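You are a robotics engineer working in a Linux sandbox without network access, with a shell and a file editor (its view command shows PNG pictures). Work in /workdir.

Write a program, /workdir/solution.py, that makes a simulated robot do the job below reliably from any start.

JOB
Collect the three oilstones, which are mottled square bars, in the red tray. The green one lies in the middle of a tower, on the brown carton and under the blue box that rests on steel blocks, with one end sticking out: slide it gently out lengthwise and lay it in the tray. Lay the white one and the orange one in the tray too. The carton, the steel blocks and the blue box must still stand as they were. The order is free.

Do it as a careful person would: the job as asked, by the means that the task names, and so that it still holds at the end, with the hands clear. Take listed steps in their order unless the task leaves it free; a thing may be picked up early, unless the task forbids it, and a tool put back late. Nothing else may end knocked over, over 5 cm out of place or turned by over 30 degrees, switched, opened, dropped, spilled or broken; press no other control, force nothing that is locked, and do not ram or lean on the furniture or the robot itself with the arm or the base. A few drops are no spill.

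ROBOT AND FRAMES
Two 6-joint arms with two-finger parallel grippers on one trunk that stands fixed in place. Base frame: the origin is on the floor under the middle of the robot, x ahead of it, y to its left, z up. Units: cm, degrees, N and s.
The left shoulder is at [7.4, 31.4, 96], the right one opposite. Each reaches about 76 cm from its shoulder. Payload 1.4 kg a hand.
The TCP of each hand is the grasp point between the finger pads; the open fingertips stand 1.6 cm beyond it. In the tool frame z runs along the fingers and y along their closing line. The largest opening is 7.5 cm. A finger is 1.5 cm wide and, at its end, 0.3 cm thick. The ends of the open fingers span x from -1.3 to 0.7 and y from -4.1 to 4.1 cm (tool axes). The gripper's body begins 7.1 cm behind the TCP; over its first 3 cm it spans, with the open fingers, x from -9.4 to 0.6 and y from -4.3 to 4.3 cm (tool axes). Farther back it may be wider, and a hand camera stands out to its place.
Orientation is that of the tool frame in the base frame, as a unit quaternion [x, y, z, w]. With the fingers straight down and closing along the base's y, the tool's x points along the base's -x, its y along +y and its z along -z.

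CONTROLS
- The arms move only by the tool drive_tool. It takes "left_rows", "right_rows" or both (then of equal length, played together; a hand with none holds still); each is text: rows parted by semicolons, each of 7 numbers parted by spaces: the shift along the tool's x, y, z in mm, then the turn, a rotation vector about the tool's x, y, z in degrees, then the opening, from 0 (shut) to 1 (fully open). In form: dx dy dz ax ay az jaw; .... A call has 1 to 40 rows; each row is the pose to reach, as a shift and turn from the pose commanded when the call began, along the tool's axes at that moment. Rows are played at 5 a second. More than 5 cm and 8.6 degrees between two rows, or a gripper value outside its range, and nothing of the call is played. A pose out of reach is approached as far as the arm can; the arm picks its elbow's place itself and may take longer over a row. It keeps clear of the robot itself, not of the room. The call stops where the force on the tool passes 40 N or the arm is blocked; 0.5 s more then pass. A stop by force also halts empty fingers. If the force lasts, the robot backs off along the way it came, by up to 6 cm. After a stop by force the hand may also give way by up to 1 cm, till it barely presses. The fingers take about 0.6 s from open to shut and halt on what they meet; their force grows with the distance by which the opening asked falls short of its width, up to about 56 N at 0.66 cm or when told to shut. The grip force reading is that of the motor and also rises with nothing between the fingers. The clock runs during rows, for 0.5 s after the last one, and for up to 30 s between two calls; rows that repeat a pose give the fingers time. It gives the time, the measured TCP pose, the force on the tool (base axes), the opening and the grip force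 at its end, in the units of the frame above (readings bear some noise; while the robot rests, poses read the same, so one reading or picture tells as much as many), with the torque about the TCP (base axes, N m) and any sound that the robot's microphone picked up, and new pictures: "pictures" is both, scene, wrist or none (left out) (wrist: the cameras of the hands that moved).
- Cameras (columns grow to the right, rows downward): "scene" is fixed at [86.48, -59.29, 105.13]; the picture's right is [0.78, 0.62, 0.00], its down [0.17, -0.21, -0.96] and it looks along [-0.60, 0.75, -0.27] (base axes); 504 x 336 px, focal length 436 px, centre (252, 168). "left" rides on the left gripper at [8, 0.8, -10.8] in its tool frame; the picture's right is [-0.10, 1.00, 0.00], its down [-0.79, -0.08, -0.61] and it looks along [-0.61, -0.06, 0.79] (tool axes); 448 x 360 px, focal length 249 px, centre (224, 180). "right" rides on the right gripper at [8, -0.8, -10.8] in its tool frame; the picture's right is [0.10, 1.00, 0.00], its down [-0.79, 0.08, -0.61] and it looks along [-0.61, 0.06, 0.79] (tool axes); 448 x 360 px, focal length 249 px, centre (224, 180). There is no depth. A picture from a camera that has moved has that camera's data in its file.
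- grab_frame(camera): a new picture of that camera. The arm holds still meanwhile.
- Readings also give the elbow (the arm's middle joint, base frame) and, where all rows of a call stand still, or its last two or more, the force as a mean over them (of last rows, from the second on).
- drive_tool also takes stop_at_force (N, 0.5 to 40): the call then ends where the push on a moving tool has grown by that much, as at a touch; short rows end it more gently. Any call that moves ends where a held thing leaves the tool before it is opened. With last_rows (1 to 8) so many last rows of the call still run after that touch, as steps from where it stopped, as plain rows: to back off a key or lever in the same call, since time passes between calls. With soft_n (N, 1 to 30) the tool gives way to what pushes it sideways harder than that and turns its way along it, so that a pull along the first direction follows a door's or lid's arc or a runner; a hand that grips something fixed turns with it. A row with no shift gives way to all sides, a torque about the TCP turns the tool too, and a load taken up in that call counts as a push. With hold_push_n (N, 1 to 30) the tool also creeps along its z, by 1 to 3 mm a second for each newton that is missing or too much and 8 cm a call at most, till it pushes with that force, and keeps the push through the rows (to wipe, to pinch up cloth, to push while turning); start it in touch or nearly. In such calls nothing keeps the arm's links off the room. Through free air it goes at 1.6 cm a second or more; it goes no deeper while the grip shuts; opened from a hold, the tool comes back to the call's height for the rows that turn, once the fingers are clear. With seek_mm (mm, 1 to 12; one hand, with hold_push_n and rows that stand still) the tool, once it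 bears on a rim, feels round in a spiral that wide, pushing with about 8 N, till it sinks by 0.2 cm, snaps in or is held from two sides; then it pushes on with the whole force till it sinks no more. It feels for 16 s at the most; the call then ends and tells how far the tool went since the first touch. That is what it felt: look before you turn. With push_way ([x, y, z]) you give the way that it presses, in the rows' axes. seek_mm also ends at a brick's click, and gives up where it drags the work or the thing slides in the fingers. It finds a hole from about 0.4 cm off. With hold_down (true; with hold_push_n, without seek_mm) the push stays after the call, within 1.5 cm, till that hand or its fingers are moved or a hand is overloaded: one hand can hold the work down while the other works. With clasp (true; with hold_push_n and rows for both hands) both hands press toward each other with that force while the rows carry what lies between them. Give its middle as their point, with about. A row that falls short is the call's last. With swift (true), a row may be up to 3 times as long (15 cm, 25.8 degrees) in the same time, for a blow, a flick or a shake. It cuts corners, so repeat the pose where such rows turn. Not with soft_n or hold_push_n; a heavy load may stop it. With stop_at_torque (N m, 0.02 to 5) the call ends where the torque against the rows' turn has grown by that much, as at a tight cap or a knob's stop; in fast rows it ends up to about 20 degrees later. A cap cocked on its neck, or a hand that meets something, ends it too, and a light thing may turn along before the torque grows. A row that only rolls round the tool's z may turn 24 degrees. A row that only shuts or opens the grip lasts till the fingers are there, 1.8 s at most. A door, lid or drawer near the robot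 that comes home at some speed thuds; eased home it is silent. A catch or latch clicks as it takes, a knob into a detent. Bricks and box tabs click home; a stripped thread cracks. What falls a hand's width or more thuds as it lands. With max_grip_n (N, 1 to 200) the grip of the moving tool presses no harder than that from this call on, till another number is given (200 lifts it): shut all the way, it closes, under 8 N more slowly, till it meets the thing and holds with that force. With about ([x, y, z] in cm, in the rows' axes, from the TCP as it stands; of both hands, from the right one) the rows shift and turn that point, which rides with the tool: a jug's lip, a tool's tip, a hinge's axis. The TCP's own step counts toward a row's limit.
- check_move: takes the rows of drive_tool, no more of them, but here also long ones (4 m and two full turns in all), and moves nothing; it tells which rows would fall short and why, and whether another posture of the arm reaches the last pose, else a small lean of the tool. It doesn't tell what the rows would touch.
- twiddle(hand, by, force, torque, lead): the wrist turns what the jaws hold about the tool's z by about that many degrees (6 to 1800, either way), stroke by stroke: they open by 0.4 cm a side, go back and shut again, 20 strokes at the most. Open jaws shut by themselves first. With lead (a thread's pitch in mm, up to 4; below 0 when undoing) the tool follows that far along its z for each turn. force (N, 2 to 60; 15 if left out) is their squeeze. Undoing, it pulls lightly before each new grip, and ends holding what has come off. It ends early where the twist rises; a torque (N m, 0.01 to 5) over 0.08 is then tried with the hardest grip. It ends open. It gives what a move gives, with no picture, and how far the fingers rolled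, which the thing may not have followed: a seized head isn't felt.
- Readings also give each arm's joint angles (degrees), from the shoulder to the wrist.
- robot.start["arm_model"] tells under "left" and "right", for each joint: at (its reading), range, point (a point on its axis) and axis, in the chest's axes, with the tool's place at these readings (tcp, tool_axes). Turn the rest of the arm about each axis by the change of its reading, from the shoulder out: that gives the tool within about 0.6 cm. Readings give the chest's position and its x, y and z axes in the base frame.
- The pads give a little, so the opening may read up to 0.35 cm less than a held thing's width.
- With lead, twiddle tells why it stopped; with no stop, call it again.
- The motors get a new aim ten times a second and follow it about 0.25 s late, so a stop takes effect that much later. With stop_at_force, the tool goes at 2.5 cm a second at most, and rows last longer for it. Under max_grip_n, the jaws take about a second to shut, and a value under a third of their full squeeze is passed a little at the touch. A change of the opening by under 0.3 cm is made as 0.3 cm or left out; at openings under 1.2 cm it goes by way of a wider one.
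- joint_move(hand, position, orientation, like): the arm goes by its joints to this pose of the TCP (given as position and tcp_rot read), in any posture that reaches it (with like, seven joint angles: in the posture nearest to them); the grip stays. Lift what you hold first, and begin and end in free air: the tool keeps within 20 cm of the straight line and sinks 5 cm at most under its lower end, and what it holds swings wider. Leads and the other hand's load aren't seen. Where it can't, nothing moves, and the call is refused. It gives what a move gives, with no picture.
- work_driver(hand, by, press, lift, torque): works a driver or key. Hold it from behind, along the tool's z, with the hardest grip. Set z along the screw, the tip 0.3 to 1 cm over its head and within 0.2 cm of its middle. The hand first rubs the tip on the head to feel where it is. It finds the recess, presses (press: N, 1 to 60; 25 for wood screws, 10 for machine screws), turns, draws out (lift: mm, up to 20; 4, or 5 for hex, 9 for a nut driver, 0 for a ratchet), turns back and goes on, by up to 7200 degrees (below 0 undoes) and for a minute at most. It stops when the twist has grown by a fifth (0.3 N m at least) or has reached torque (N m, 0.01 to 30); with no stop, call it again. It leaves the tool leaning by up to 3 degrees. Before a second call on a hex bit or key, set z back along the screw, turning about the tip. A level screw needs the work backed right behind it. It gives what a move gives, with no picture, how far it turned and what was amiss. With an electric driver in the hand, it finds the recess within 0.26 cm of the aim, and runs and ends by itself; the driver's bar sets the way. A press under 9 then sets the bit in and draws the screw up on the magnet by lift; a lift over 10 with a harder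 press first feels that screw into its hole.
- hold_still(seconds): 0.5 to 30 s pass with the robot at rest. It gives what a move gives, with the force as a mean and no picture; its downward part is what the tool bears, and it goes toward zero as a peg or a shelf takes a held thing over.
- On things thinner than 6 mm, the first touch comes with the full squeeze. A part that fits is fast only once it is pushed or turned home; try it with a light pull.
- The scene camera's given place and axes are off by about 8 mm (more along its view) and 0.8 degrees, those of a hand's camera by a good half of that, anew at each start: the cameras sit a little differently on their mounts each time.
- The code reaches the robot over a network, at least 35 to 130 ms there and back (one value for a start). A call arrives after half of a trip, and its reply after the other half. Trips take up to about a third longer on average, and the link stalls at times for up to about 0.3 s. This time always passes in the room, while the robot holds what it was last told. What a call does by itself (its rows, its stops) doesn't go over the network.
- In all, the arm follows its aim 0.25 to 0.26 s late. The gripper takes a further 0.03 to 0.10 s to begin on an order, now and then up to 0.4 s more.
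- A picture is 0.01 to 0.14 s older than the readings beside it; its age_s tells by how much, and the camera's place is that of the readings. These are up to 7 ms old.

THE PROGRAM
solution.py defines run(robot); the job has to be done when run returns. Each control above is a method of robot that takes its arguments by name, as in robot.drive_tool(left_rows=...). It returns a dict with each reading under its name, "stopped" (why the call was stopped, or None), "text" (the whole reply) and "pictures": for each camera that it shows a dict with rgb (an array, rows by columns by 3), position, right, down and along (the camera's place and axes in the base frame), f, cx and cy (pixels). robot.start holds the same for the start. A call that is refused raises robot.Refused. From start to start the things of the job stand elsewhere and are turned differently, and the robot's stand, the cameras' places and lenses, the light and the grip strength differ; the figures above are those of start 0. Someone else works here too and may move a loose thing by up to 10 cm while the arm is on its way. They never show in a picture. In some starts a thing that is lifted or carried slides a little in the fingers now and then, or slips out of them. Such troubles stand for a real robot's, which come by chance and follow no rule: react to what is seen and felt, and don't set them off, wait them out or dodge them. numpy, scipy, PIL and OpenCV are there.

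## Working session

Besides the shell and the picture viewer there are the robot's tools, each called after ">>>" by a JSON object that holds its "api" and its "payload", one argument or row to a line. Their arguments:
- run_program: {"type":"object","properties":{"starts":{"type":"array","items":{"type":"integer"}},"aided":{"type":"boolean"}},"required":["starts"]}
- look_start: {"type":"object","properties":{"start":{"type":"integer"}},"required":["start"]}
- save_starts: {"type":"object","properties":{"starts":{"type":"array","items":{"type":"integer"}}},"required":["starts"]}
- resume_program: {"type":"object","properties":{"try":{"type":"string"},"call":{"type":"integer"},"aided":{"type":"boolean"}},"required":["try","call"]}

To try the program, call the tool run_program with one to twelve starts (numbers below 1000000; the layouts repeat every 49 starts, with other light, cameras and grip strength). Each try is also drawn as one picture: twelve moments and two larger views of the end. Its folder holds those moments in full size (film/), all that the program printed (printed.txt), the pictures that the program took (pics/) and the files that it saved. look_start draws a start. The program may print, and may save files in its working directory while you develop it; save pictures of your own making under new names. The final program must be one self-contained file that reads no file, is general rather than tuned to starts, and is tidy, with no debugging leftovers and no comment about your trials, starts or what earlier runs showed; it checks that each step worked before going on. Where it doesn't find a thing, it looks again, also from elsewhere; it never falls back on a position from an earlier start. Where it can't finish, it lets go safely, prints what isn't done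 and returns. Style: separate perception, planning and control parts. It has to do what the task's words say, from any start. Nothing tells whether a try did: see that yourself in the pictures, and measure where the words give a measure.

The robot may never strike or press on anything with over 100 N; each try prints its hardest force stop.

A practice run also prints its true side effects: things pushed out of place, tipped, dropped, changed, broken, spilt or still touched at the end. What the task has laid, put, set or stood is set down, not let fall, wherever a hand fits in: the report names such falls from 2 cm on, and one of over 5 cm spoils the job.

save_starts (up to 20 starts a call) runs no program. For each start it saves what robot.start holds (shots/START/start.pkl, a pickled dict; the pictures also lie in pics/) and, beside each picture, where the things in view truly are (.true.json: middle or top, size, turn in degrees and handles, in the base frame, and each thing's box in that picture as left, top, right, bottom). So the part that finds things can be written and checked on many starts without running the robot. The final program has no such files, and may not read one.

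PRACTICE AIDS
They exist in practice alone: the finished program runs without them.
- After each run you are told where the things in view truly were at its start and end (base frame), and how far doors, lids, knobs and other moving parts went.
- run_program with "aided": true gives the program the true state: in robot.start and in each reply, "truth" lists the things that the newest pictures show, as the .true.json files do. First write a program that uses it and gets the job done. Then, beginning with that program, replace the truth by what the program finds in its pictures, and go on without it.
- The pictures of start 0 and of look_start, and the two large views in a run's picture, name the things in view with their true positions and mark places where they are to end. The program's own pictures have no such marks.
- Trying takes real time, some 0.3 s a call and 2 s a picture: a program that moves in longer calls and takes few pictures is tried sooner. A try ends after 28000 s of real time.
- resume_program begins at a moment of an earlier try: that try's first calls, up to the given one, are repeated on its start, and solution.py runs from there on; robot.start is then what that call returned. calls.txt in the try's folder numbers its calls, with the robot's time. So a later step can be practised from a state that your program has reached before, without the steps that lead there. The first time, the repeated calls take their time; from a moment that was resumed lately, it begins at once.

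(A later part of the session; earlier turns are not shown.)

```bash
cd /workdir && ls -la . src dev && cat src/a_geometry.py
```

```text
.:
total 44
drwxr-xr-x  8 agent agent 4096 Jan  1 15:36 .
drwxr-xr-x 22 root  root  4096 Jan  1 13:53 ..
drwxr-xr-x  2 agent agent 4096 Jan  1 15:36 dev
drwxr-xr-x  2 agent agent 4096 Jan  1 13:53 pics
drwxr-xr-x  8 agent agent 4096 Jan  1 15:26 runs
drwxr-xr-x 62 agent agent 4096 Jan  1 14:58 shots
-rw-r--r--  1 agent agent 7309 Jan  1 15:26 solution.py
drwxr-xr-x  2 agent agent 4096 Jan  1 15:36 src
drwxr-xr-x  3 agent agent 4096 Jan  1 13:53 start0

dev:
total 14060
drwxr-xr-x 2 agent agent    4096 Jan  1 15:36 .
drwxr-xr-x 8 agent agent    4096 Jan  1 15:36 ..
-rw-r--r-- 1 agent agent    1481 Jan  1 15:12 camchk.py
-rw-r--r-- 1 agent agent   76587 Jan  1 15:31 camres.pkl
-rw-r--r-- 1 agent agent    1538 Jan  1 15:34 colstat.py
-rw-r--r-- 1 agent agent    1156 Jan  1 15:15 e1.py
-rw-r--r-- 1 agent agent     726 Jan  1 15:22 e2.py
-rw-r--r-- 1 agent agent    3527 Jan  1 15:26 e3.py
-rw-r--r-- 1 agent agent    1746 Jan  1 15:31 errmodel.py
-rw-r--r-- 1 agent agent    1461 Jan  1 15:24 feas.py
-rw-r--r-- 1 agent agent    3355 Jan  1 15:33 fingerfit.py
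-rw-r--r-- 1 agent agent    5995 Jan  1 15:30 fit0.py
-rw-r--r-- 1 agent agent    1456 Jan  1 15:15 kin0.py
-rw-r--r-- 1 agent agent    3782 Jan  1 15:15 lib0.py
-rw-r--r-- 1 agent agent 4521713 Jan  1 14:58 m1.png
-rw-r--r-- 1 agent agent 4461324 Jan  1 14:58 m2.png
-rw-r--r-- 1 agent agent 2665102 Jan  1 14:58 m3.png
-rw-r--r-- 1 agent agent     791 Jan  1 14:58 mont.py
-rw-r--r-- 1 agent agent    1297 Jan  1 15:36 pt.py
-rw-r--r-- 1 agent agent     627 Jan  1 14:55 summ.py
-rw-r--r-- 1 agent agent     718 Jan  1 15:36 t_scene.py
-rw-r--r-- 1 agent agent    1074 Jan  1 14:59 truth.py
-rw-r--r-- 1 agent agent 2579261 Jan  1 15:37 v.png
-rw-r--r-- 1 agent agent    1139 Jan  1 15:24 v2.py
-rw-r--r-- 1 agent agent     482 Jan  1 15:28 v3.py

src:
total 44
drwxr-xr-x 2 agent agent  4096 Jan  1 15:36 .
drwxr-xr-x 8 agent agent  4096 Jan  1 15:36 ..
-rw-r--r-- 1 agent agent  6415 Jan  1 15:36 a_geometry.py
-rw-r--r-- 1 agent agent 27470 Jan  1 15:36 b_perception.py
"""Collects three oilstones in a tray; the green one is slid out of its tower.

Perception fits box models to the edges in the pictures and calibrates the arms
on the way. Planning picks grasps, places and paths that are in reach and clear.
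Control moves the hands and checks each step. Lengths are in cm and angles in
degrees; a pose is a 4 x 4 matrix, in the base frame unless said otherwise.
"""
import itertools

import cv2
import numpy as np
from scipy.spatial.transform import Rotation

# ==============================================================================
# Geometry
# ==============================================================================

X, Y, UP = np.eye(3)
SIDES = ("left", "right")
CORNERS = np.array(list(itertools.product((-1.0, 1.0), repeat=3)))


def unit(vector):
    return vector / (np.linalg.norm(vector, axis=-1, keepdims=True) + 1e-12)


def grid(*axes):
    """Every combination of the given values, one in each row."""
    return np.stack(np.meshgrid(*axes, indexing="ij"), -1).reshape(-1, len(axes)).astype(float)


def make_pose(shift=(0, 0, 0), turn=(0, 0, 0)):
    """The pose (or poses) with a shift and a rotation vector."""
    shift, turn = np.broadcast_arrays(np.asarray(shift, float), np.radians(turn))
    angle = np.linalg.norm(turn, axis=-1)[..., None, None]
    cross = np.cross(np.eye(3), unit(turn)[..., None, :])
    pose = np.zeros(shift.shape[:-1] + (4, 4))
    pose[..., :3, :3] = np.eye(3) + np.sin(angle) * cross + (1 - np.cos(angle)) * cross @ cross
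    pose[..., :3, 3] = shift
    pose[..., 3, 3] = 1
    return pose


def spin(axis, angle):
    return make_pose(turn=np.multiply.outer(angle, axis))


def axes_pose(position, *axes):
    pose = make_pose(position)
    pose[:3, :3] = Rotation.from_matrix(np.column_stack(axes)).as_matrix()
    return pose


def origin(pose):
    return pose[..., :3, 3]


def heading(pose):
    return np.degrees(np.arctan2(pose[..., 1, 0], pose[..., 0, 0]))


def invert(pose):
    return np.linalg.inv(pose)


def carry(pose, points):
    """Points given in a frame (or in many), seen from outside."""
    return points @ np.swapaxes(pose[..., :3, :3], -1, -2) + origin(pose)[..., None, :]


def nudge(pose, shift=(0, 0, 0), turn=(0, 0, 0)):
    """The pose shifted, and turned about its own origin, in the outer axes."""
    return make_pose(origin(pose) + shift, turn) @ make_pose(-origin(pose)) @ pose


def gap(start, end):
    """The shift and turn that nudge one pose into another, as six numbers."""
    turn = Rotation.from_matrix(end[..., :3, :3] @ np.swapaxes(start[..., :3, :3], -1, -2))
    return np.concatenate([origin(end) - origin(start), turn.as_rotvec(degrees=True)], -1)


def box_distance(local, half):
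    """Signed distance from a box of points that are given in its frame."""
    over = np.abs(local) - half
    return np.linalg.norm(np.maximum(over, 0), axis=-1) + np.minimum(over.max(-1), 0)


def box_hides(eye, points, half):
    """Whether a box lies between the eye and the points, all in its frame."""
    rays = points - eye
    rays = np.where(np.abs(rays) < 1e-9, 1e-9, rays)
    first, second = (-half - eye) / rays, (half - eye) / rays
    enter, leave = np.minimum(first, second).max(-1), np.maximum(first, second).min(-1)
    return (enter < leave) & (enter < 1) & (leave > 0)


class Arm:
    """Kinematics of one arm in closed form, for one pose or many."""

    SHOULDER, UPPER, FORE, LINK, HAND, TCP_OFFSET = 2.0, 26.4, 25.22, 7.4, 16.63, 4.4
    FORE_BEND = 13.76

    def __init__(self, side, start):
        model = start["arm_model"][side]
        self.limits = np.array(model["range"], float)[[0, 1, 3, 4, 5, 6]]
        self.base = np.array(start["chest position"]) + np.array(model["point"][0]) * [1, 1, 0]
        self.sense = model["axis"][0][2]

    def chain(self, joints):
        """The tool's pose, the elbow's place and the pose of the wrist link."""
        first, shoulder, elbow, pitch, swing, roll = np.moveaxis(joints, -1, 0)
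        upper = (make_pose(self.base) @ spin(UP, self.sense * first)
                 @ make_pose(self.SHOULDER * X) @ spin(Y, shoulder - 90))
        fore = upper @ make_pose(self.UPPER * X) @ spin(Y, elbow - self.FORE_BEND)
        link = fore @ make_pose(self.FORE * X) @ spin(Y, pitch + self.FORE_BEND)
        tool = (link @ make_pose(self.LINK * X) @ spin(UP, self.sense * (90 - swing))
                @ spin(X, self.sense * roll) @ make_pose([self.HAND, 0, -self.TCP_OFFSET], 90 * Y))
        return tool, origin(fore), link

    def forward(self, joints):
        return self.chain(joints)[0]

    def inverse(self, tool):
        """The joint angles for a pose, and the reach that is left over."""
        across, along = tool[..., :3, 0], tool[..., :3, 2]
        wrist = origin(tool) - self.HAND * along - self.TCP_OFFSET * across - self.base
        bearing = np.arctan2(wrist[..., 1], wrist[..., 0])
        cos, sin = np.cos(bearing), np.sin(bearing)
        pitch = np.arctan2(-along[..., 2], along[..., 0] * cos + along[..., 1] * sin)
        swing = np.arcsin(np.clip(along[..., 1] * cos - along[..., 0] * sin, -1, 1))
        out = np.hypot(wrist[..., 0], wrist[..., 1]) - self.SHOULDER - self.LINK * np.cos(pitch)
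        rise = wrist[..., 2] + self.LINK * np.sin(pitch)
        span = np.clip(np.hypot(out, rise), 2, self.UPPER + self.FORE - 1e-6)
        excess = self.UPPER ** 2 - self.FORE ** 2
        upper = np.arctan2(rise, out) + np.arccos((span ** 2 + excess) / (2 * self.UPPER * span))
        fore = np.arctan2(rise, out) - np.arccos((span ** 2 - excess) / (2 * self.FORE * span))
        level = np.stack([-np.sin(pitch) * cos, -np.sin(pitch) * sin, -np.cos(pitch)], -1)
        roll = np.arctan2((across * np.cross(along, level)).sum(-1), (across * level).sum(-1))
        joints = np.degrees(np.stack([self.sense * bearing, -upper, upper - fore, pitch + fore,
                                      -self.sense * swing, self.sense * roll], -1))
        joints += [0, 90, self.FORE_BEND, -self.FORE_BEND, 90, 0]
        return joints, self.UPPER + self.FORE - np.hypot(out, rise)

    def slack(self, tool):
        """How far a pose lies inside the reach and the joint ranges (cm; 4 degrees count as 1)."""
        joints, reach = self.inverse(tool)
        inside = np.minimum(joints - self.limits[:, 0], self.limits[:, 1] - joints).min(-1)
        return np.minimum(reach, inside / 4)
```

```bash
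cd /workdir && cat src/b_perception.py
```

```text
# ==============================================================================
# Perception
# ==============================================================================

BENCH_Z = 71.0
WORKSPACE = np.array([[27.0, -52.0], [88.0, 56.0]])
TRAY_WALL, TRAY_FLOOR = 0.8, 0.5
SIZES = {"stone": (12, 2.5, 2.5), "tray": (20, 16, 2.4), "carton": (16, 14, 10),
         "box": (16, 11, 6), "steel": (6, 5, 4)}
STONE_LENGTH, STONE_WIDTH = SIZES["stone"][:2]
STONES = ("white", "orange", "green")
FULL_OPENING = 7.5

# How the tower is built: name, kind, place above the carton's foot, and turn. Its x axis
# runs along the green stone, from the free end inward. Each part is then fitted by itself.
TOWER = (("carton", "carton", (0, 0, 5), 5), ("box", "box", (2, 4.5, 17), 0),
         ("near steel", "steel", (2, 4.5, 12), 0), ("far steel", "steel", (2, -4.5, 12), 0),
         ("green", "stone", (-4.1, -0.5, 11.25), 0))
TOWER_HEADING = 90.0

# Outline of a finger as its camera sees it, in tool axes; y counts from the pad outward.
FINGER_OUTLINE = np.array([[-4.43, 0.11, -2.7], [-0.77, -0.06, 1.55], [0.51, -0.02, 1.74],
                           [0.63, 0.18, 1.46], [0.63, 0.65, -1.13], [0.65, 2.13, -4.72]])
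MOUNTS = {side: axes_pose([8, 0.8 * sign, -10.8], [-0.0975 * sign, 0.9952, 0],
                          [-0.787, -0.077 * sign, -0.612], [-0.6092, -0.0597 * sign, 0.7908])
          for side, sign in zip(SIDES, (1, -1))}

# Spreads (three shifts and three turns, or six joints) of what is not known exactly.
JOINT_SPREAD = (0.7, 1.0, 1.4, 2.2, 2.2, 2.2)
MOUNT_SPREAD = (0.5, 0.35, 0.6, 0.6, 0.6, 0.6)
WOBBLE_SPREAD = np.array([0.15, 0.15, 0.15, 0.35, 0.35, 0.35])
SCENE_SPREAD = (0.8, 0.8, 0.8, 0.7, 0.7, 0.7)
MOVED_SPREAD = np.array([6.0, 6.0, 0.0, 0.0, 0.0, 40.0])
TUMBLED_SPREAD = np.array([6.0, 6.0, 1.0, 8.0, 8.0, 40.0])
SLIPPED_SPREAD = np.array([1.0, 0.05, 0.5, 1.0, 12.0, 1.0])


def soft_step(value):
    return 0.5 + 0.5 * np.tanh(value)


def sample(image, pixels, outside=0.0):
    flat = pixels.reshape(-1, pixels.shape[-2], 2).astype(np.float32)
    values = [cv2.remap(image, flat[k:k + 30000], None, cv2.INTER_LINEAR, borderValue=outside)
              for k in range(0, len(flat), 30000)]
    return np.concatenate(values).reshape(pixels.shape[:-1] + image.shape[2:])


class Picture:
    """One picture with its lens, and maps of how much each pixel looks like each kind of thing."""

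    def __init__(self, camera, data):
        self.camera = camera
        self.focal = data["f"]
        self.centre = np.array([data["cx"], data["cy"]]) - 0.5
        self.colour = np.log(cv2.GaussianBlur(data["rgb"].astype(np.float32), (0, 0), 0.7) + 8)
        self.light = self.colour.mean(2)
        self.red = self.colour[..., 0] - self.colour[..., 1]
        self.yellow = self.colour[..., 1] - self.colour[..., 2]
        self.maps = {
            "tray": soft_step((self.red - 0.7 * np.maximum(self.yellow, 0) - 0.16) / 0.12),
            "box": soft_step((-self.red - self.yellow - 0.25) / 0.15),
            "carton": soft_step((np.minimum(self.red, self.yellow - 0.06) - 0.16) / 0.08)}
        self.clear = np.zeros_like(self.light)
        self.clear[2:-2, 2:-2] = 1

    def project(self, local):
        """Pixels of points that are given in the camera's frame."""
        depth = local[..., 2:]
        return np.where(depth > 1, local[..., :2] / np.maximum(depth, 1) * self.focal + self.centre, -99)

    def cover(self, mask, local, margin):
        """Strikes the convex shape of some points out of a mask."""
        local = np.c_[local[:, :2], np.maximum(local[:, 2], 1.01)]
        hull = cv2.convexHull(np.round(self.project(local)).astype(np.int32))
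        cv2.fillConvexPoly(mask, hull, 0)
        cv2.polylines(mask, [hull], True, 0, 2 * margin + 1)

    def mottle(self, distance):
        """How blotchy the picture is at the scale that a stone's pattern has at this distance."""
        scale = self.focal / distance
        smooth = cv2.GaussianBlur(self.light, (0, 0), max(0.5, 0.12 * scale))
        slope = np.hypot(*np.gradient(smooth)) * max(scale, 6)
        blotchy = (slope ** 2 / (slope ** 2 + 0.3 ** 2) * (1 - self.maps["tray"])).astype(np.float32)
        return cv2.GaussianBlur(blotchy, (0, 0), max(0.5, 0.12 * scale))


class Thing:
    """A box in the room. Its pose is in the tool's frame while a hand holds it."""

    def __init__(self, name, kind):
        self.name, self.kind = name, kind
        self.half = np.array(SIZES[kind]) / 2
        self.anchor = np.eye(4)
        self.holder = None
        self.known = False

    def edge_points(self, eye, focal):
        """Points on the edges that face the eye: places, directions, edge numbers, on the outline."""
        step = np.clip(box_distance(eye, self.half) * 5 / focal, 0.2, 1.5)
        facing = np.where(np.abs(eye) > self.half, np.sign(eye), 0)
        rows = []
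        for number, (axis, a, b) in enumerate(itertools.product(range(3), (-1, 1), (-1, 1))):
            i, j = (axis + 1) % 3, (axis + 2) % 3
            faces = int(facing[i] == a) + int(facing[j] == b)
            if faces == 1 or (faces == 2 and self.kind not in ("tray", "steel")):
                reach = self.half[axis] - 0.3
                row = np.zeros((max(2, int(2 * reach / step)), 8))
                row[:, axis] = np.linspace(-reach, reach, len(row))
                row[:, [i, j, 3 + axis, 6, 7]] = a * self.half[i], b * self.half[j], 1, number, faces
                rows.append(row)
        rows = np.vstack(rows) if rows else np.zeros((0, 8))
        return rows[:, :3], rows[:, 3:6], rows[:, 6].astype(int), rows[:, 7] == 1

    def probes(self):
        """Points that must look like the thing, and points round it that must not."""
        def ring(margin, heights, count):
            x, y = self.half[:2] + margin
            long = grid(np.linspace(-x, x, count), (-y, y), heights)
            short = grid((-x, x), np.linspace(-y, y, max(3, round(count * y / x)))[1:-1], heights)
            return np.vstack([long, short])

        top = self.half[2]
        if self.kind == "stone":
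            return ring(-0.6, (0.5 - top, top - 0.5), 8), ring(0.9, (-top, top + 0.3), 7)
        return ring(-0.5, (0.6 - top, top - 0.4), 7), ring(1.3, (-top, top + 0.5), 7)


class Fit:
    """What aligning some things with one picture gave: a state, its evidence and its quality."""

    def __init__(self, state, weight, pull, match, seen):
        self.state, self.weight, self.pull = state, weight, pull
        self.match, self.seen = match, seen
        self.contrast = 0.0


class World:
    """A Kalman filter over the places of the things and the errors of arms and cameras."""

    def __init__(self, start):
        self.arms = {side: Arm(side, start) for side in SIDES}
        scene = start["pictures"]["scene"]
        self.scene_pose = axes_pose(scene["position"], scene["right"], scene["down"], scene["along"])
        self.things = {name: Thing(name, kind) for name, kind, *_ in
                       TOWER + (("tray", "tray"), ("white", "stone"), ("orange", "stone"))}
        self.tower = [name for name, *_ in TOWER]
        spreads = {"scene": SCENE_SPREAD, **{name: np.zeros(6) for name in self.things}}
        for side in SIDES:
            spreads.update({(side, "joints"): JOINT_SPREAD, (side, "mount"): MOUNT_SPREAD,
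                            (side, "wobble"): WOBBLE_SPREAD})
        self.slots = {key: slice(6 * k, 6 * k + 6) for k, key in enumerate(spreads)}
        self.state = np.zeros(6 * len(spreads))
        self.cov = np.diag(np.concatenate(list(spreads.values())) ** 2)
        self.joints, self.opening = {}, {}
        self.mount_known = dict.fromkeys(SIDES, False)
        self.read(start)
        self._build_tower()
        for name, thing in self.things.items():
            if name not in self.tower:
                thing.anchor = make_pose([0, 0, BENCH_Z + thing.half[2]])
            for other in self.things:
                self.cov[self.slots[name].start + 2, self.slots[other].start + 2] += 0.3 ** 2

    def _build_tower(self):
        foot = make_pose(BENCH_Z * UP, TOWER_HEADING * UP)
        common = np.zeros((len(self.state), 3))
        for name, _, place, turn in TOWER:
            anchor = self.things[name].anchor = foot @ make_pose(place, turn * UP)
            slot = self.slots[name]
            common[slot.start:slot.start + 2, :2] = 100 * np.eye(2)
            common[slot, 2] = 4 * np.r_[np.cross(np.radians(UP), origin(anchor)), UP]
            self.cov[slot, slot] = np.diag(np.array([0.15, 0.15, 0.03, 0, 0, 0.5]) ** 2)
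        self.cov += common @ common.T

    # ---- what is believed

    def read(self, reply):
        """Takes in the readings; the small posture-bound error of a hand fades as it moves."""
        for side, arm in self.arms.items():
            joints = arm.inverse(read_pose(reply, side))[0]
            travel = np.abs(joints - self.joints.get(side, joints)).max()
            if travel > 0.5 or side not in self.joints:
                slot, keep = self.slots[side, "wobble"], np.exp(-travel / 40)
                self.state[slot] *= keep
                self.cov[slot] *= keep
                self.cov[:, slot] *= keep
                self.cov[slot, slot] += np.diag(WOBBLE_SPREAD ** 2) * (1 - keep ** 2)
            self.joints[side], self.opening[side] = joints, reply[side + "_grip_width"]

    def _part(self, key, state):
        return (self.state if state is None else state)[self.slots[key]]

    def tool(self, side, state=None):
        """Where a hand truly is."""
        pose = self.arms[side].forward(self.joints[side] + self._part((side, "joints"), state))
        return nudge(pose, *np.split(self._part((side, "wobble"), state), 2))

    def joint_errors(self, side):
        return self._part((side, "joints"), None)

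    def camera(self, name, state=None):
        if name == "scene":
            return nudge(self.scene_pose, *np.split(self._part(name, state), 2))
        mount = nudge(MOUNTS[name], *np.split(self._part((name, "mount"), state), 2))
        return self.tool(name, state) @ mount

    def pose(self, name, state=None):
        thing, (shift, turn) = self.things[name], np.split(self._part(name, state), 2)
        if thing.holder:
            return self.tool(thing.holder, state) @ thing.anchor @ make_pose(shift, turn)
        return nudge(nudge(thing.anchor, turn=turn * UP), shift, turn * (1 - UP))

    def put(self, name, pose, spread, holder=None):
        """Starts afresh with a thing, at a pose in the room or fixed to a hand."""
        thing, slot = self.things[name], self.slots[name]
        thing.anchor = invert(self.tool(holder)) @ pose if holder else pose
        thing.holder, thing.known = holder, True
        self.state[slot] = self.cov[slot] = self.cov[:, slot] = 0
        self.cov[slot, slot] = np.diag(np.square(spread))
        if name in self.tower:
            self.tower.remove(name)

    # ---- fitting models to a picture

    def _frame(self, picture, name, state):
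        """The pose of a thing, or of the camera's own fingers, in the camera's frame."""
        pose = self.tool(picture.camera, state) if name == "fingers" else self.pose(name, state)
        return invert(self.camera(picture.camera, state)) @ pose

    def _frame_slopes(self, picture, name, state):
        """How that frame shifts and turns with each number of the state."""
        keys = ["scene"] if picture.camera == "scene" else [
            (picture.camera, part) for part in ("joints", "mount", "wobble")]
        columns = np.concatenate([np.r_[self.slots[key]] for key in keys + [name] if key in self.slots])
        steps = np.eye(len(state))[columns] * 1e-3
        slopes = np.zeros((6, len(state)))
        moved = np.array([self._frame(picture, name, state + step) for step in steps])
        slopes[:, columns] = gap(self._frame(picture, name, state), moved).T / 1e-3
        slopes[3:] = np.radians(slopes[3:])
        return slopes

    def _model_points(self, picture, name, state):
        """The edge points of a thing that the camera can see, and the share that they make up."""
        frame = self._frame(picture, name, state)
        if name == "fingers":
            points, ways, edges, outward = finger_points(self.opening[picture.camera])
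            return (points, ways, edges, np.ones(len(points), bool), outward), 1.0
        points, ways, edges, outline = self.things[name].edge_points(origin(invert(frame)), picture.focal)
        if not len(points):
            return (points, ways, edges, outline, points), 0.0
        local = carry(frame, points)
        keep = sample(picture.clear, picture.project(local)) > 0.99
        for other in self.things.values():
            beside = other.known or (other.name in self.tower and name in self.tower)
            if beside and other.name != name and other.kind != "tray":
                back = invert(self._frame(picture, other.name, state))
                keep &= ~box_hides(origin(back), carry(back, local), other.half - 0.05)
        return tuple(part[keep] for part in (points, ways, edges, outline, points)), keep.mean()

    def _measure(self, picture, name, frame, model, blur):
        """Looks across each model edge for an edge in the picture: slopes, offsets, confidence."""
        points, ways, _, outline, outward = model
        local, rotation = carry(frame, points), frame[:3, :3]
        pixels = picture.project(local)
        normals = unit(picture.project(local + 1e-3 * ways @ rotation.T) - pixels)[:, ::-1] * [1, -1]
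        away = picture.project(local + 1e-3 * outward @ rotation.T) - pixels
        normals *= np.where((normals * away).sum(1) < 0, -1, 1)[:, None]
        span = np.arange(-3 * blur - 3, 3 * blur + 3.1, 0.5)
        line = pixels[:, None] + span[:, None] * normals[:, None]
        colour = sample(picture.colour, line, outside=(4.5, 4.5, 4.5))
        change = colour[:, 5:-3] - colour[:, 3:-5]
        kind = self.things[name].kind if name in self.things else name
        strength = np.linalg.norm(change, axis=2)
        if kind == "stone":
            around = 0.5 * (colour[:, 8:] - colour[:, 6:-2] + colour[:, 2:-6] - colour[:, :-8])
            strength = np.minimum(strength, 1.5 * np.linalg.norm(change - around, axis=2))
        strength = strength ** 2 / (strength ** 2 + (0.1 if kind == "stone" else 0.15) ** 2)
        if kind in picture.maps:
            alike = sample(picture.maps[kind], line)
            fall = np.clip(1.5 * (alike[:, :-8] - alike[:, 8:]), 0, 1)
            within = np.minimum(alike[:, :-8], alike[:, 8:]) * (blur < 2)
            strength *= np.where(outline[:, None], fall, within)
        elif kind in ("fingers", "steel"):
            strength *= change.sum(2) > 0
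        if kind != "fingers":
            strength *= sample(picture.clear, line[:, 4:-4]) > 0.99
        span, sharp = span[4:-4], np.linalg.norm(change, axis=2)
        nearness = np.exp(-0.5 * (span / blur) ** 2)
        votes = strength * sharp / (sharp.max(1, keepdims=True) + 1e-6) * strength * nearness
        offsets = (votes * span).sum(1) / (votes.sum(1) + 1e-9)
        confidence = (strength * nearness).max(1)
        gradient = np.c_[normals, -(normals * local[:, :2]).sum(1) / local[:, 2]]
        gradient *= picture.focal / np.maximum(local[:, 2:], 1)
        slopes = np.c_[gradient, np.cross(local - origin(frame), gradient)]
        return slopes, offsets, confidence

    def _align(self, picture, names, state, cov, blurs):
        """Pulls the models of some things onto the picture's edges, from coarse to fine."""
        frame_slopes = {name: self._frame_slopes(picture, name, state) for name in names}
        for step, blur in enumerate(blurs):
            if step % 3 == 0:
                models = {name: self._model_points(picture, name, state) for name in names}
            weight, pull = np.zeros_like(cov), np.zeros_like(state)
            hits = total = 0.0
            for name, (model, _) in models.items():
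                if not len(model[0]):
                    continue
                frame = self._frame(picture, name, state)
                slopes, offsets, confidence = self._measure(picture, name, frame, model, blur)
                trust = confidence ** 2 / (1 + (offsets / blur) ** 2) / blur ** 2
                table = np.c_[slopes, offsets]
                by_edge = (model[2] == np.unique(model[2])[:, None]) * 1.0
                sums = by_edge @ (table * trust[:, None])
                bias = 0.3 + 0.03 * picture.focal / np.linalg.norm(origin(frame))
                normal = (table.T @ (table * trust[:, None])
                          - sums.T @ (sums / (by_edge @ trust + bias ** -2)[:, None]))
                weight += frame_slopes[name].T @ normal[:6, :6] @ frame_slopes[name]
                pull += frame_slopes[name].T @ normal[:6, 6]
                share = model[3] / np.sqrt(by_edge.sum(1) @ by_edge)
                hits, total = hits + share @ confidence, total + share.sum()
            pull += weight @ (state - self.state)
            state = self.state + posterior(cov, weight) @ pull
        seen = max(share for _, share in models.values())
        return Fit(state, weight, pull, hits / max(total, 1e-9), seen)

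    def _loosened(self, names, spread=MOVED_SPREAD):
        """The covariance, given that these things may have been moved or may have slipped."""
        cov = self.cov.copy()
        for name in names:
            if name not in self.tower:
                slot = self.slots[name]
                cov[slot, slot] += np.diag((SLIPPED_SPREAD if self.things[name].holder else spread) ** 2)
        return cov

    def _contrast(self, picture, name, frames, likeness, clear):
        """For each trial frame: how much more the thing's inside looks like it than its surround."""
        thing = self.things[name]
        inside, around = thing.probes()
        pixels = picture.project(carry(frames, np.vstack([inside, around])))
        weights, values = sample(clear, pixels), sample(likeness, pixels)
        count = len(inside)
        weights[:, count:] *= ~box_hides(origin(invert(frames))[:, None], around, thing.half + 0.4)
        means = [((weights * values)[:, part].sum(1) + 0.4 * doubt) / (weights[:, part].sum(1) + doubt)
                 for part, doubt in ((slice(count), 0.15 * count), (slice(count, None), 2.0))]
        return np.where(weights[:, :count].mean(1) > 0.3, means[0] - means[1], 0)

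    def _scorer(self, picture, names, distance):
        """A function that rates trial changes (six numbers each) of some things' poses."""
        clear = picture.clear.copy()
        keyed = [name for name in names if self.things[name].kind in picture.maps]
        for other in self.things.values():
            if not keyed and other.known and other.name not in names and other.kind != "tray":
                corners = carry(self._frame(picture, other.name, None), CORNERS * other.half)
                if corners[:, 2].max() > 1 and other.holder in (None, picture.camera):
                    picture.cover(clear, corners, 1)
        maps = ({name: picture.maps[self.things[name].kind] for name in keyed}
                or {names[0]: picture.mottle(distance)})
        view = invert(self.camera(picture.camera))

        def score(changes):
            total = 0
            for name, likeness in maps.items():
                pose = self.pose(name)
                poses = (pose @ make_pose(changes[:, :3], changes[:, 3:]) if self.things[name].holder
                         else nudge(pose, changes[:, :3], changes[:, 3:]))
                total = total + self._contrast(picture, name, view @ poses, likeness, clear)
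            return total / len(maps)

        return score

    def _trials(self, names, radius, tumbled):
        """Coarse trial changes for a search, and the size of their steps."""
        thing, pose = self.things[names[0]], self.pose(names[0])
        if thing.holder:
            grip = origin(invert(pose) @ self.tool(thing.holder))
            moves = grid(np.arange(-3, 3.1, 1), (0,), np.arange(-1, 1.1, 0.5), (0,),
                         np.arange(-48, 49, 6), (0,))
            moves[:, :3] += grip - carry(make_pose(turn=moves[:, 3:]), grip[None])[:, 0]
            return moves, np.array([0.5, 0, 0.25, 0, 3, 0])
        step = 1.3 if thing.kind == "stone" else 2.0
        low, high = WORKSPACE - origin(pose)[:2]
        if thing.known:
            low, high = np.maximum(low, -radius), np.minimum(high, radius)
        turns = (0,) if thing.name in self.tower else np.arange(-90, 90, 15)
        heights = (0, 1.5) if tumbled else (0,)
        moves = grid(np.arange(low[0], high[0], step), np.arange(low[1], high[1], step),
                     heights, (0,), (0,), turns)
        return moves, np.array([step / 2, step / 2, 0.2, 0, 0, 7 * (len(turns) > 1)])

    def _search(self, picture, names, radius, tumbled):
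        """Finds some things that move as one in a picture; gives the best fit, or None."""
        thing, eye = self.things[names[0]], origin(self.camera(picture.camera))
        middle = origin(self.pose(thing.name)) if thing.known else np.r_[WORKSPACE.mean(0), BENCH_Z]
        distance = np.linalg.norm(middle - eye)
        score = self._scorer(picture, names, distance)
        moves, steps = self._trials(names, radius, tumbled)
        rough = score(moves)
        starts, random = [np.zeros(6)] if thing.known else [], np.random.default_rng(0)
        for _ in range(4 if thing.kind == "stone" else 2):
            if rough.max() < 0.08:
                break
            best = moves[rough.argmax()]
            apart = np.abs(moves - best)
            apart[:, 5] = np.minimum(apart[:, 5], 180 - apart[:, 5])
            rough[(apart <= 4.1 * steps).all(1)] = 0
            for scale in (1, 0.6, 0.35):
                near = best + random.normal(size=(120, 6)) * steps * scale
                best = near[np.argsort(score(near))[-8:]].mean(0)
            starts.append(best)
        cov = self._loosened(names, TUMBLED_SPREAD if tumbled else MOVED_SPREAD)
        coarse = np.clip(0.35 * picture.focal / distance, 1.5, 4) * (1 if thing.kind == "stone" else 1.5)
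        fits = []
        for move in starts:
            state = self.state.copy()
            for name in names:
                state[self.slots[name]] += move
            fit = self._align(picture, names, state, cov, np.geomspace(coarse, 1, 7).tolist() + [1, 1])
            if fit.seen > 0.25:
                fit.contrast = self._rate(picture, names, fit.state, distance)
                fits.append(fit)
        return max(fits, key=lambda fit: fit.match + fit.contrast, default=None)

    def _rate(self, picture, names, state, distance):
        kept, self.state = self.state, state
        contrast = self._scorer(picture, names, distance)(np.zeros((1, 6)))[0]
        self.state = kept
        return contrast

    def _absorb(self, cov, weight, pull):
        self.cov = posterior(cov, weight)
        self.state = self.state + self.cov @ pull

    def _fit_fingers(self, picture):
        """Calibrates where a hand camera sits, from the outline of the open fingers."""
        slot = self.slots[picture.camera, "mount"]
        known = self.mount_known[picture.camera]
        fits = []
        for shift in [np.zeros(3)] if known else 0.5 * np.vstack([np.zeros(3), CORNERS]):
            state = self.state.copy()
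            state[slot][:3] += shift
            blurs = (1.5, 1, 1) if known else (8, 6, 4, 3, 2, 1.5, 1, 1)
            fits.append(self._align(picture, ["fingers"], state, self.cov, blurs))
        best = max(fits, key=lambda fit: fit.match)
        if best.match > 0.6:
            self._absorb(self.cov, best.weight, best.pull)
            self.mount_known[picture.camera] = True

    def _cover_hands(self, picture):
        """Marks what the grippers hide."""
        for side in SIDES:
            frame = invert(self.camera(picture.camera)) @ self.tool(side)
            margin = 3 if self.mount_known[side] or side != picture.camera else 12
            for shape in gripper_shapes(self.opening[side]):
                local = carry(frame, shape)
                if side == picture.camera or local[:, 2].min() > 1:
                    picture.cover(picture.clear, local, margin)

    def in_view(self, picture, name):
        """The share of a known thing's edges that a picture should show."""
        return self._model_points(picture, name, self.state)[1]

    def observe(self, picture, sought=(), radius=13.0, tumbled=False):
        """Updates the belief from a picture; gives the names of the things that it confirms.

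        Known things are looked for round their places, unknown sought ones everywhere."""
        if picture.camera != "scene" and self.opening[picture.camera] > 4:
            self._fit_fingers(picture)
        self._cover_hands(picture)
        found = []
        for names in (self.tower, ["tray"], *([name] for name in STONES if name not in self.tower)):
            thing = self.things[names[0]]
            wanted = any(name in sought for name in names)
            if thing.holder not in (None, picture.camera):
                continue
            if not wanted and not (thing.known and max(self.in_view(picture, n) for n in names) > 0.3):
                continue
            fit = self._search(picture, names, radius if wanted else 4.0, tumbled and wanted)
            if fit is None or not convincing(fit, thing.kind):
                continue
            loose = self._loosened(names, TUMBLED_SPREAD if tumbled and wanted else MOVED_SPREAD)
            surprise = fit.pull @ (posterior(loose, fit.weight) - posterior(self.cov, fit.weight)) @ fit.pull
            self._absorb(loose if surprise > 14 or not thing.known else self.cov, fit.weight, fit.pull)
            for name in names:
                self.things[name].known = True
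            found += names
        return found


def convincing(fit, kind):
    if kind == "stone":
        return fit.match > 0.3 and fit.contrast > 0.15 and fit.match + fit.contrast > 0.65
    return fit.match > 0.3


def posterior(cov, weight):
    result = np.linalg.solve(np.eye(len(cov)) + cov @ weight, cov)
    return (result + result.T) / 2


def read_pose(reply, side):
    turn = Rotation.from_quat(reply[side + "_tcp_rot"]).as_rotvec(degrees=True)
    return make_pose(reply[side + "_position"], turn)


def finger_points(opening):
    """Points on both fingers' outlines: places, directions, edge numbers, outward directions."""
    parts = []
    for sign in (1, -1):
        corners = (FINGER_OUTLINE + opening / 2 * Y) * [1, sign, 1]
        middle = np.array([0.3, sign * (opening / 2 + 0.2), -1.5])
        for a, b, count in zip(corners, corners[1:], (14, 4, 1, 10, 14)):
            points = a + (b - a) * (np.arange(count)[:, None] + 0.5) / count
            parts.append((points, np.tile(b - a, (count, 1)), np.full(count, len(parts)), points - middle))
    return [np.concatenate(part) for part in zip(*parts)]


def gripper_shapes(opening):
    """Convex shapes, in tool axes, that together cover a gripper."""
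    finger = np.vstack([FINGER_OUTLINE, [[0.65, 2.2, -6.2], [0.65, 0, -6.2], [-9, 0, -6], [-9, 2.2, -6]]])
    body = grid((-9.4, 0.8), (-2.2 - max(opening / 2, 2), 2.2 + max(opening / 2, 2)), (-5.7, -9.5))
    return [(finger + opening / 2 * Y) * [1, sign, 1] for sign in (1, -1)] + [body]
```

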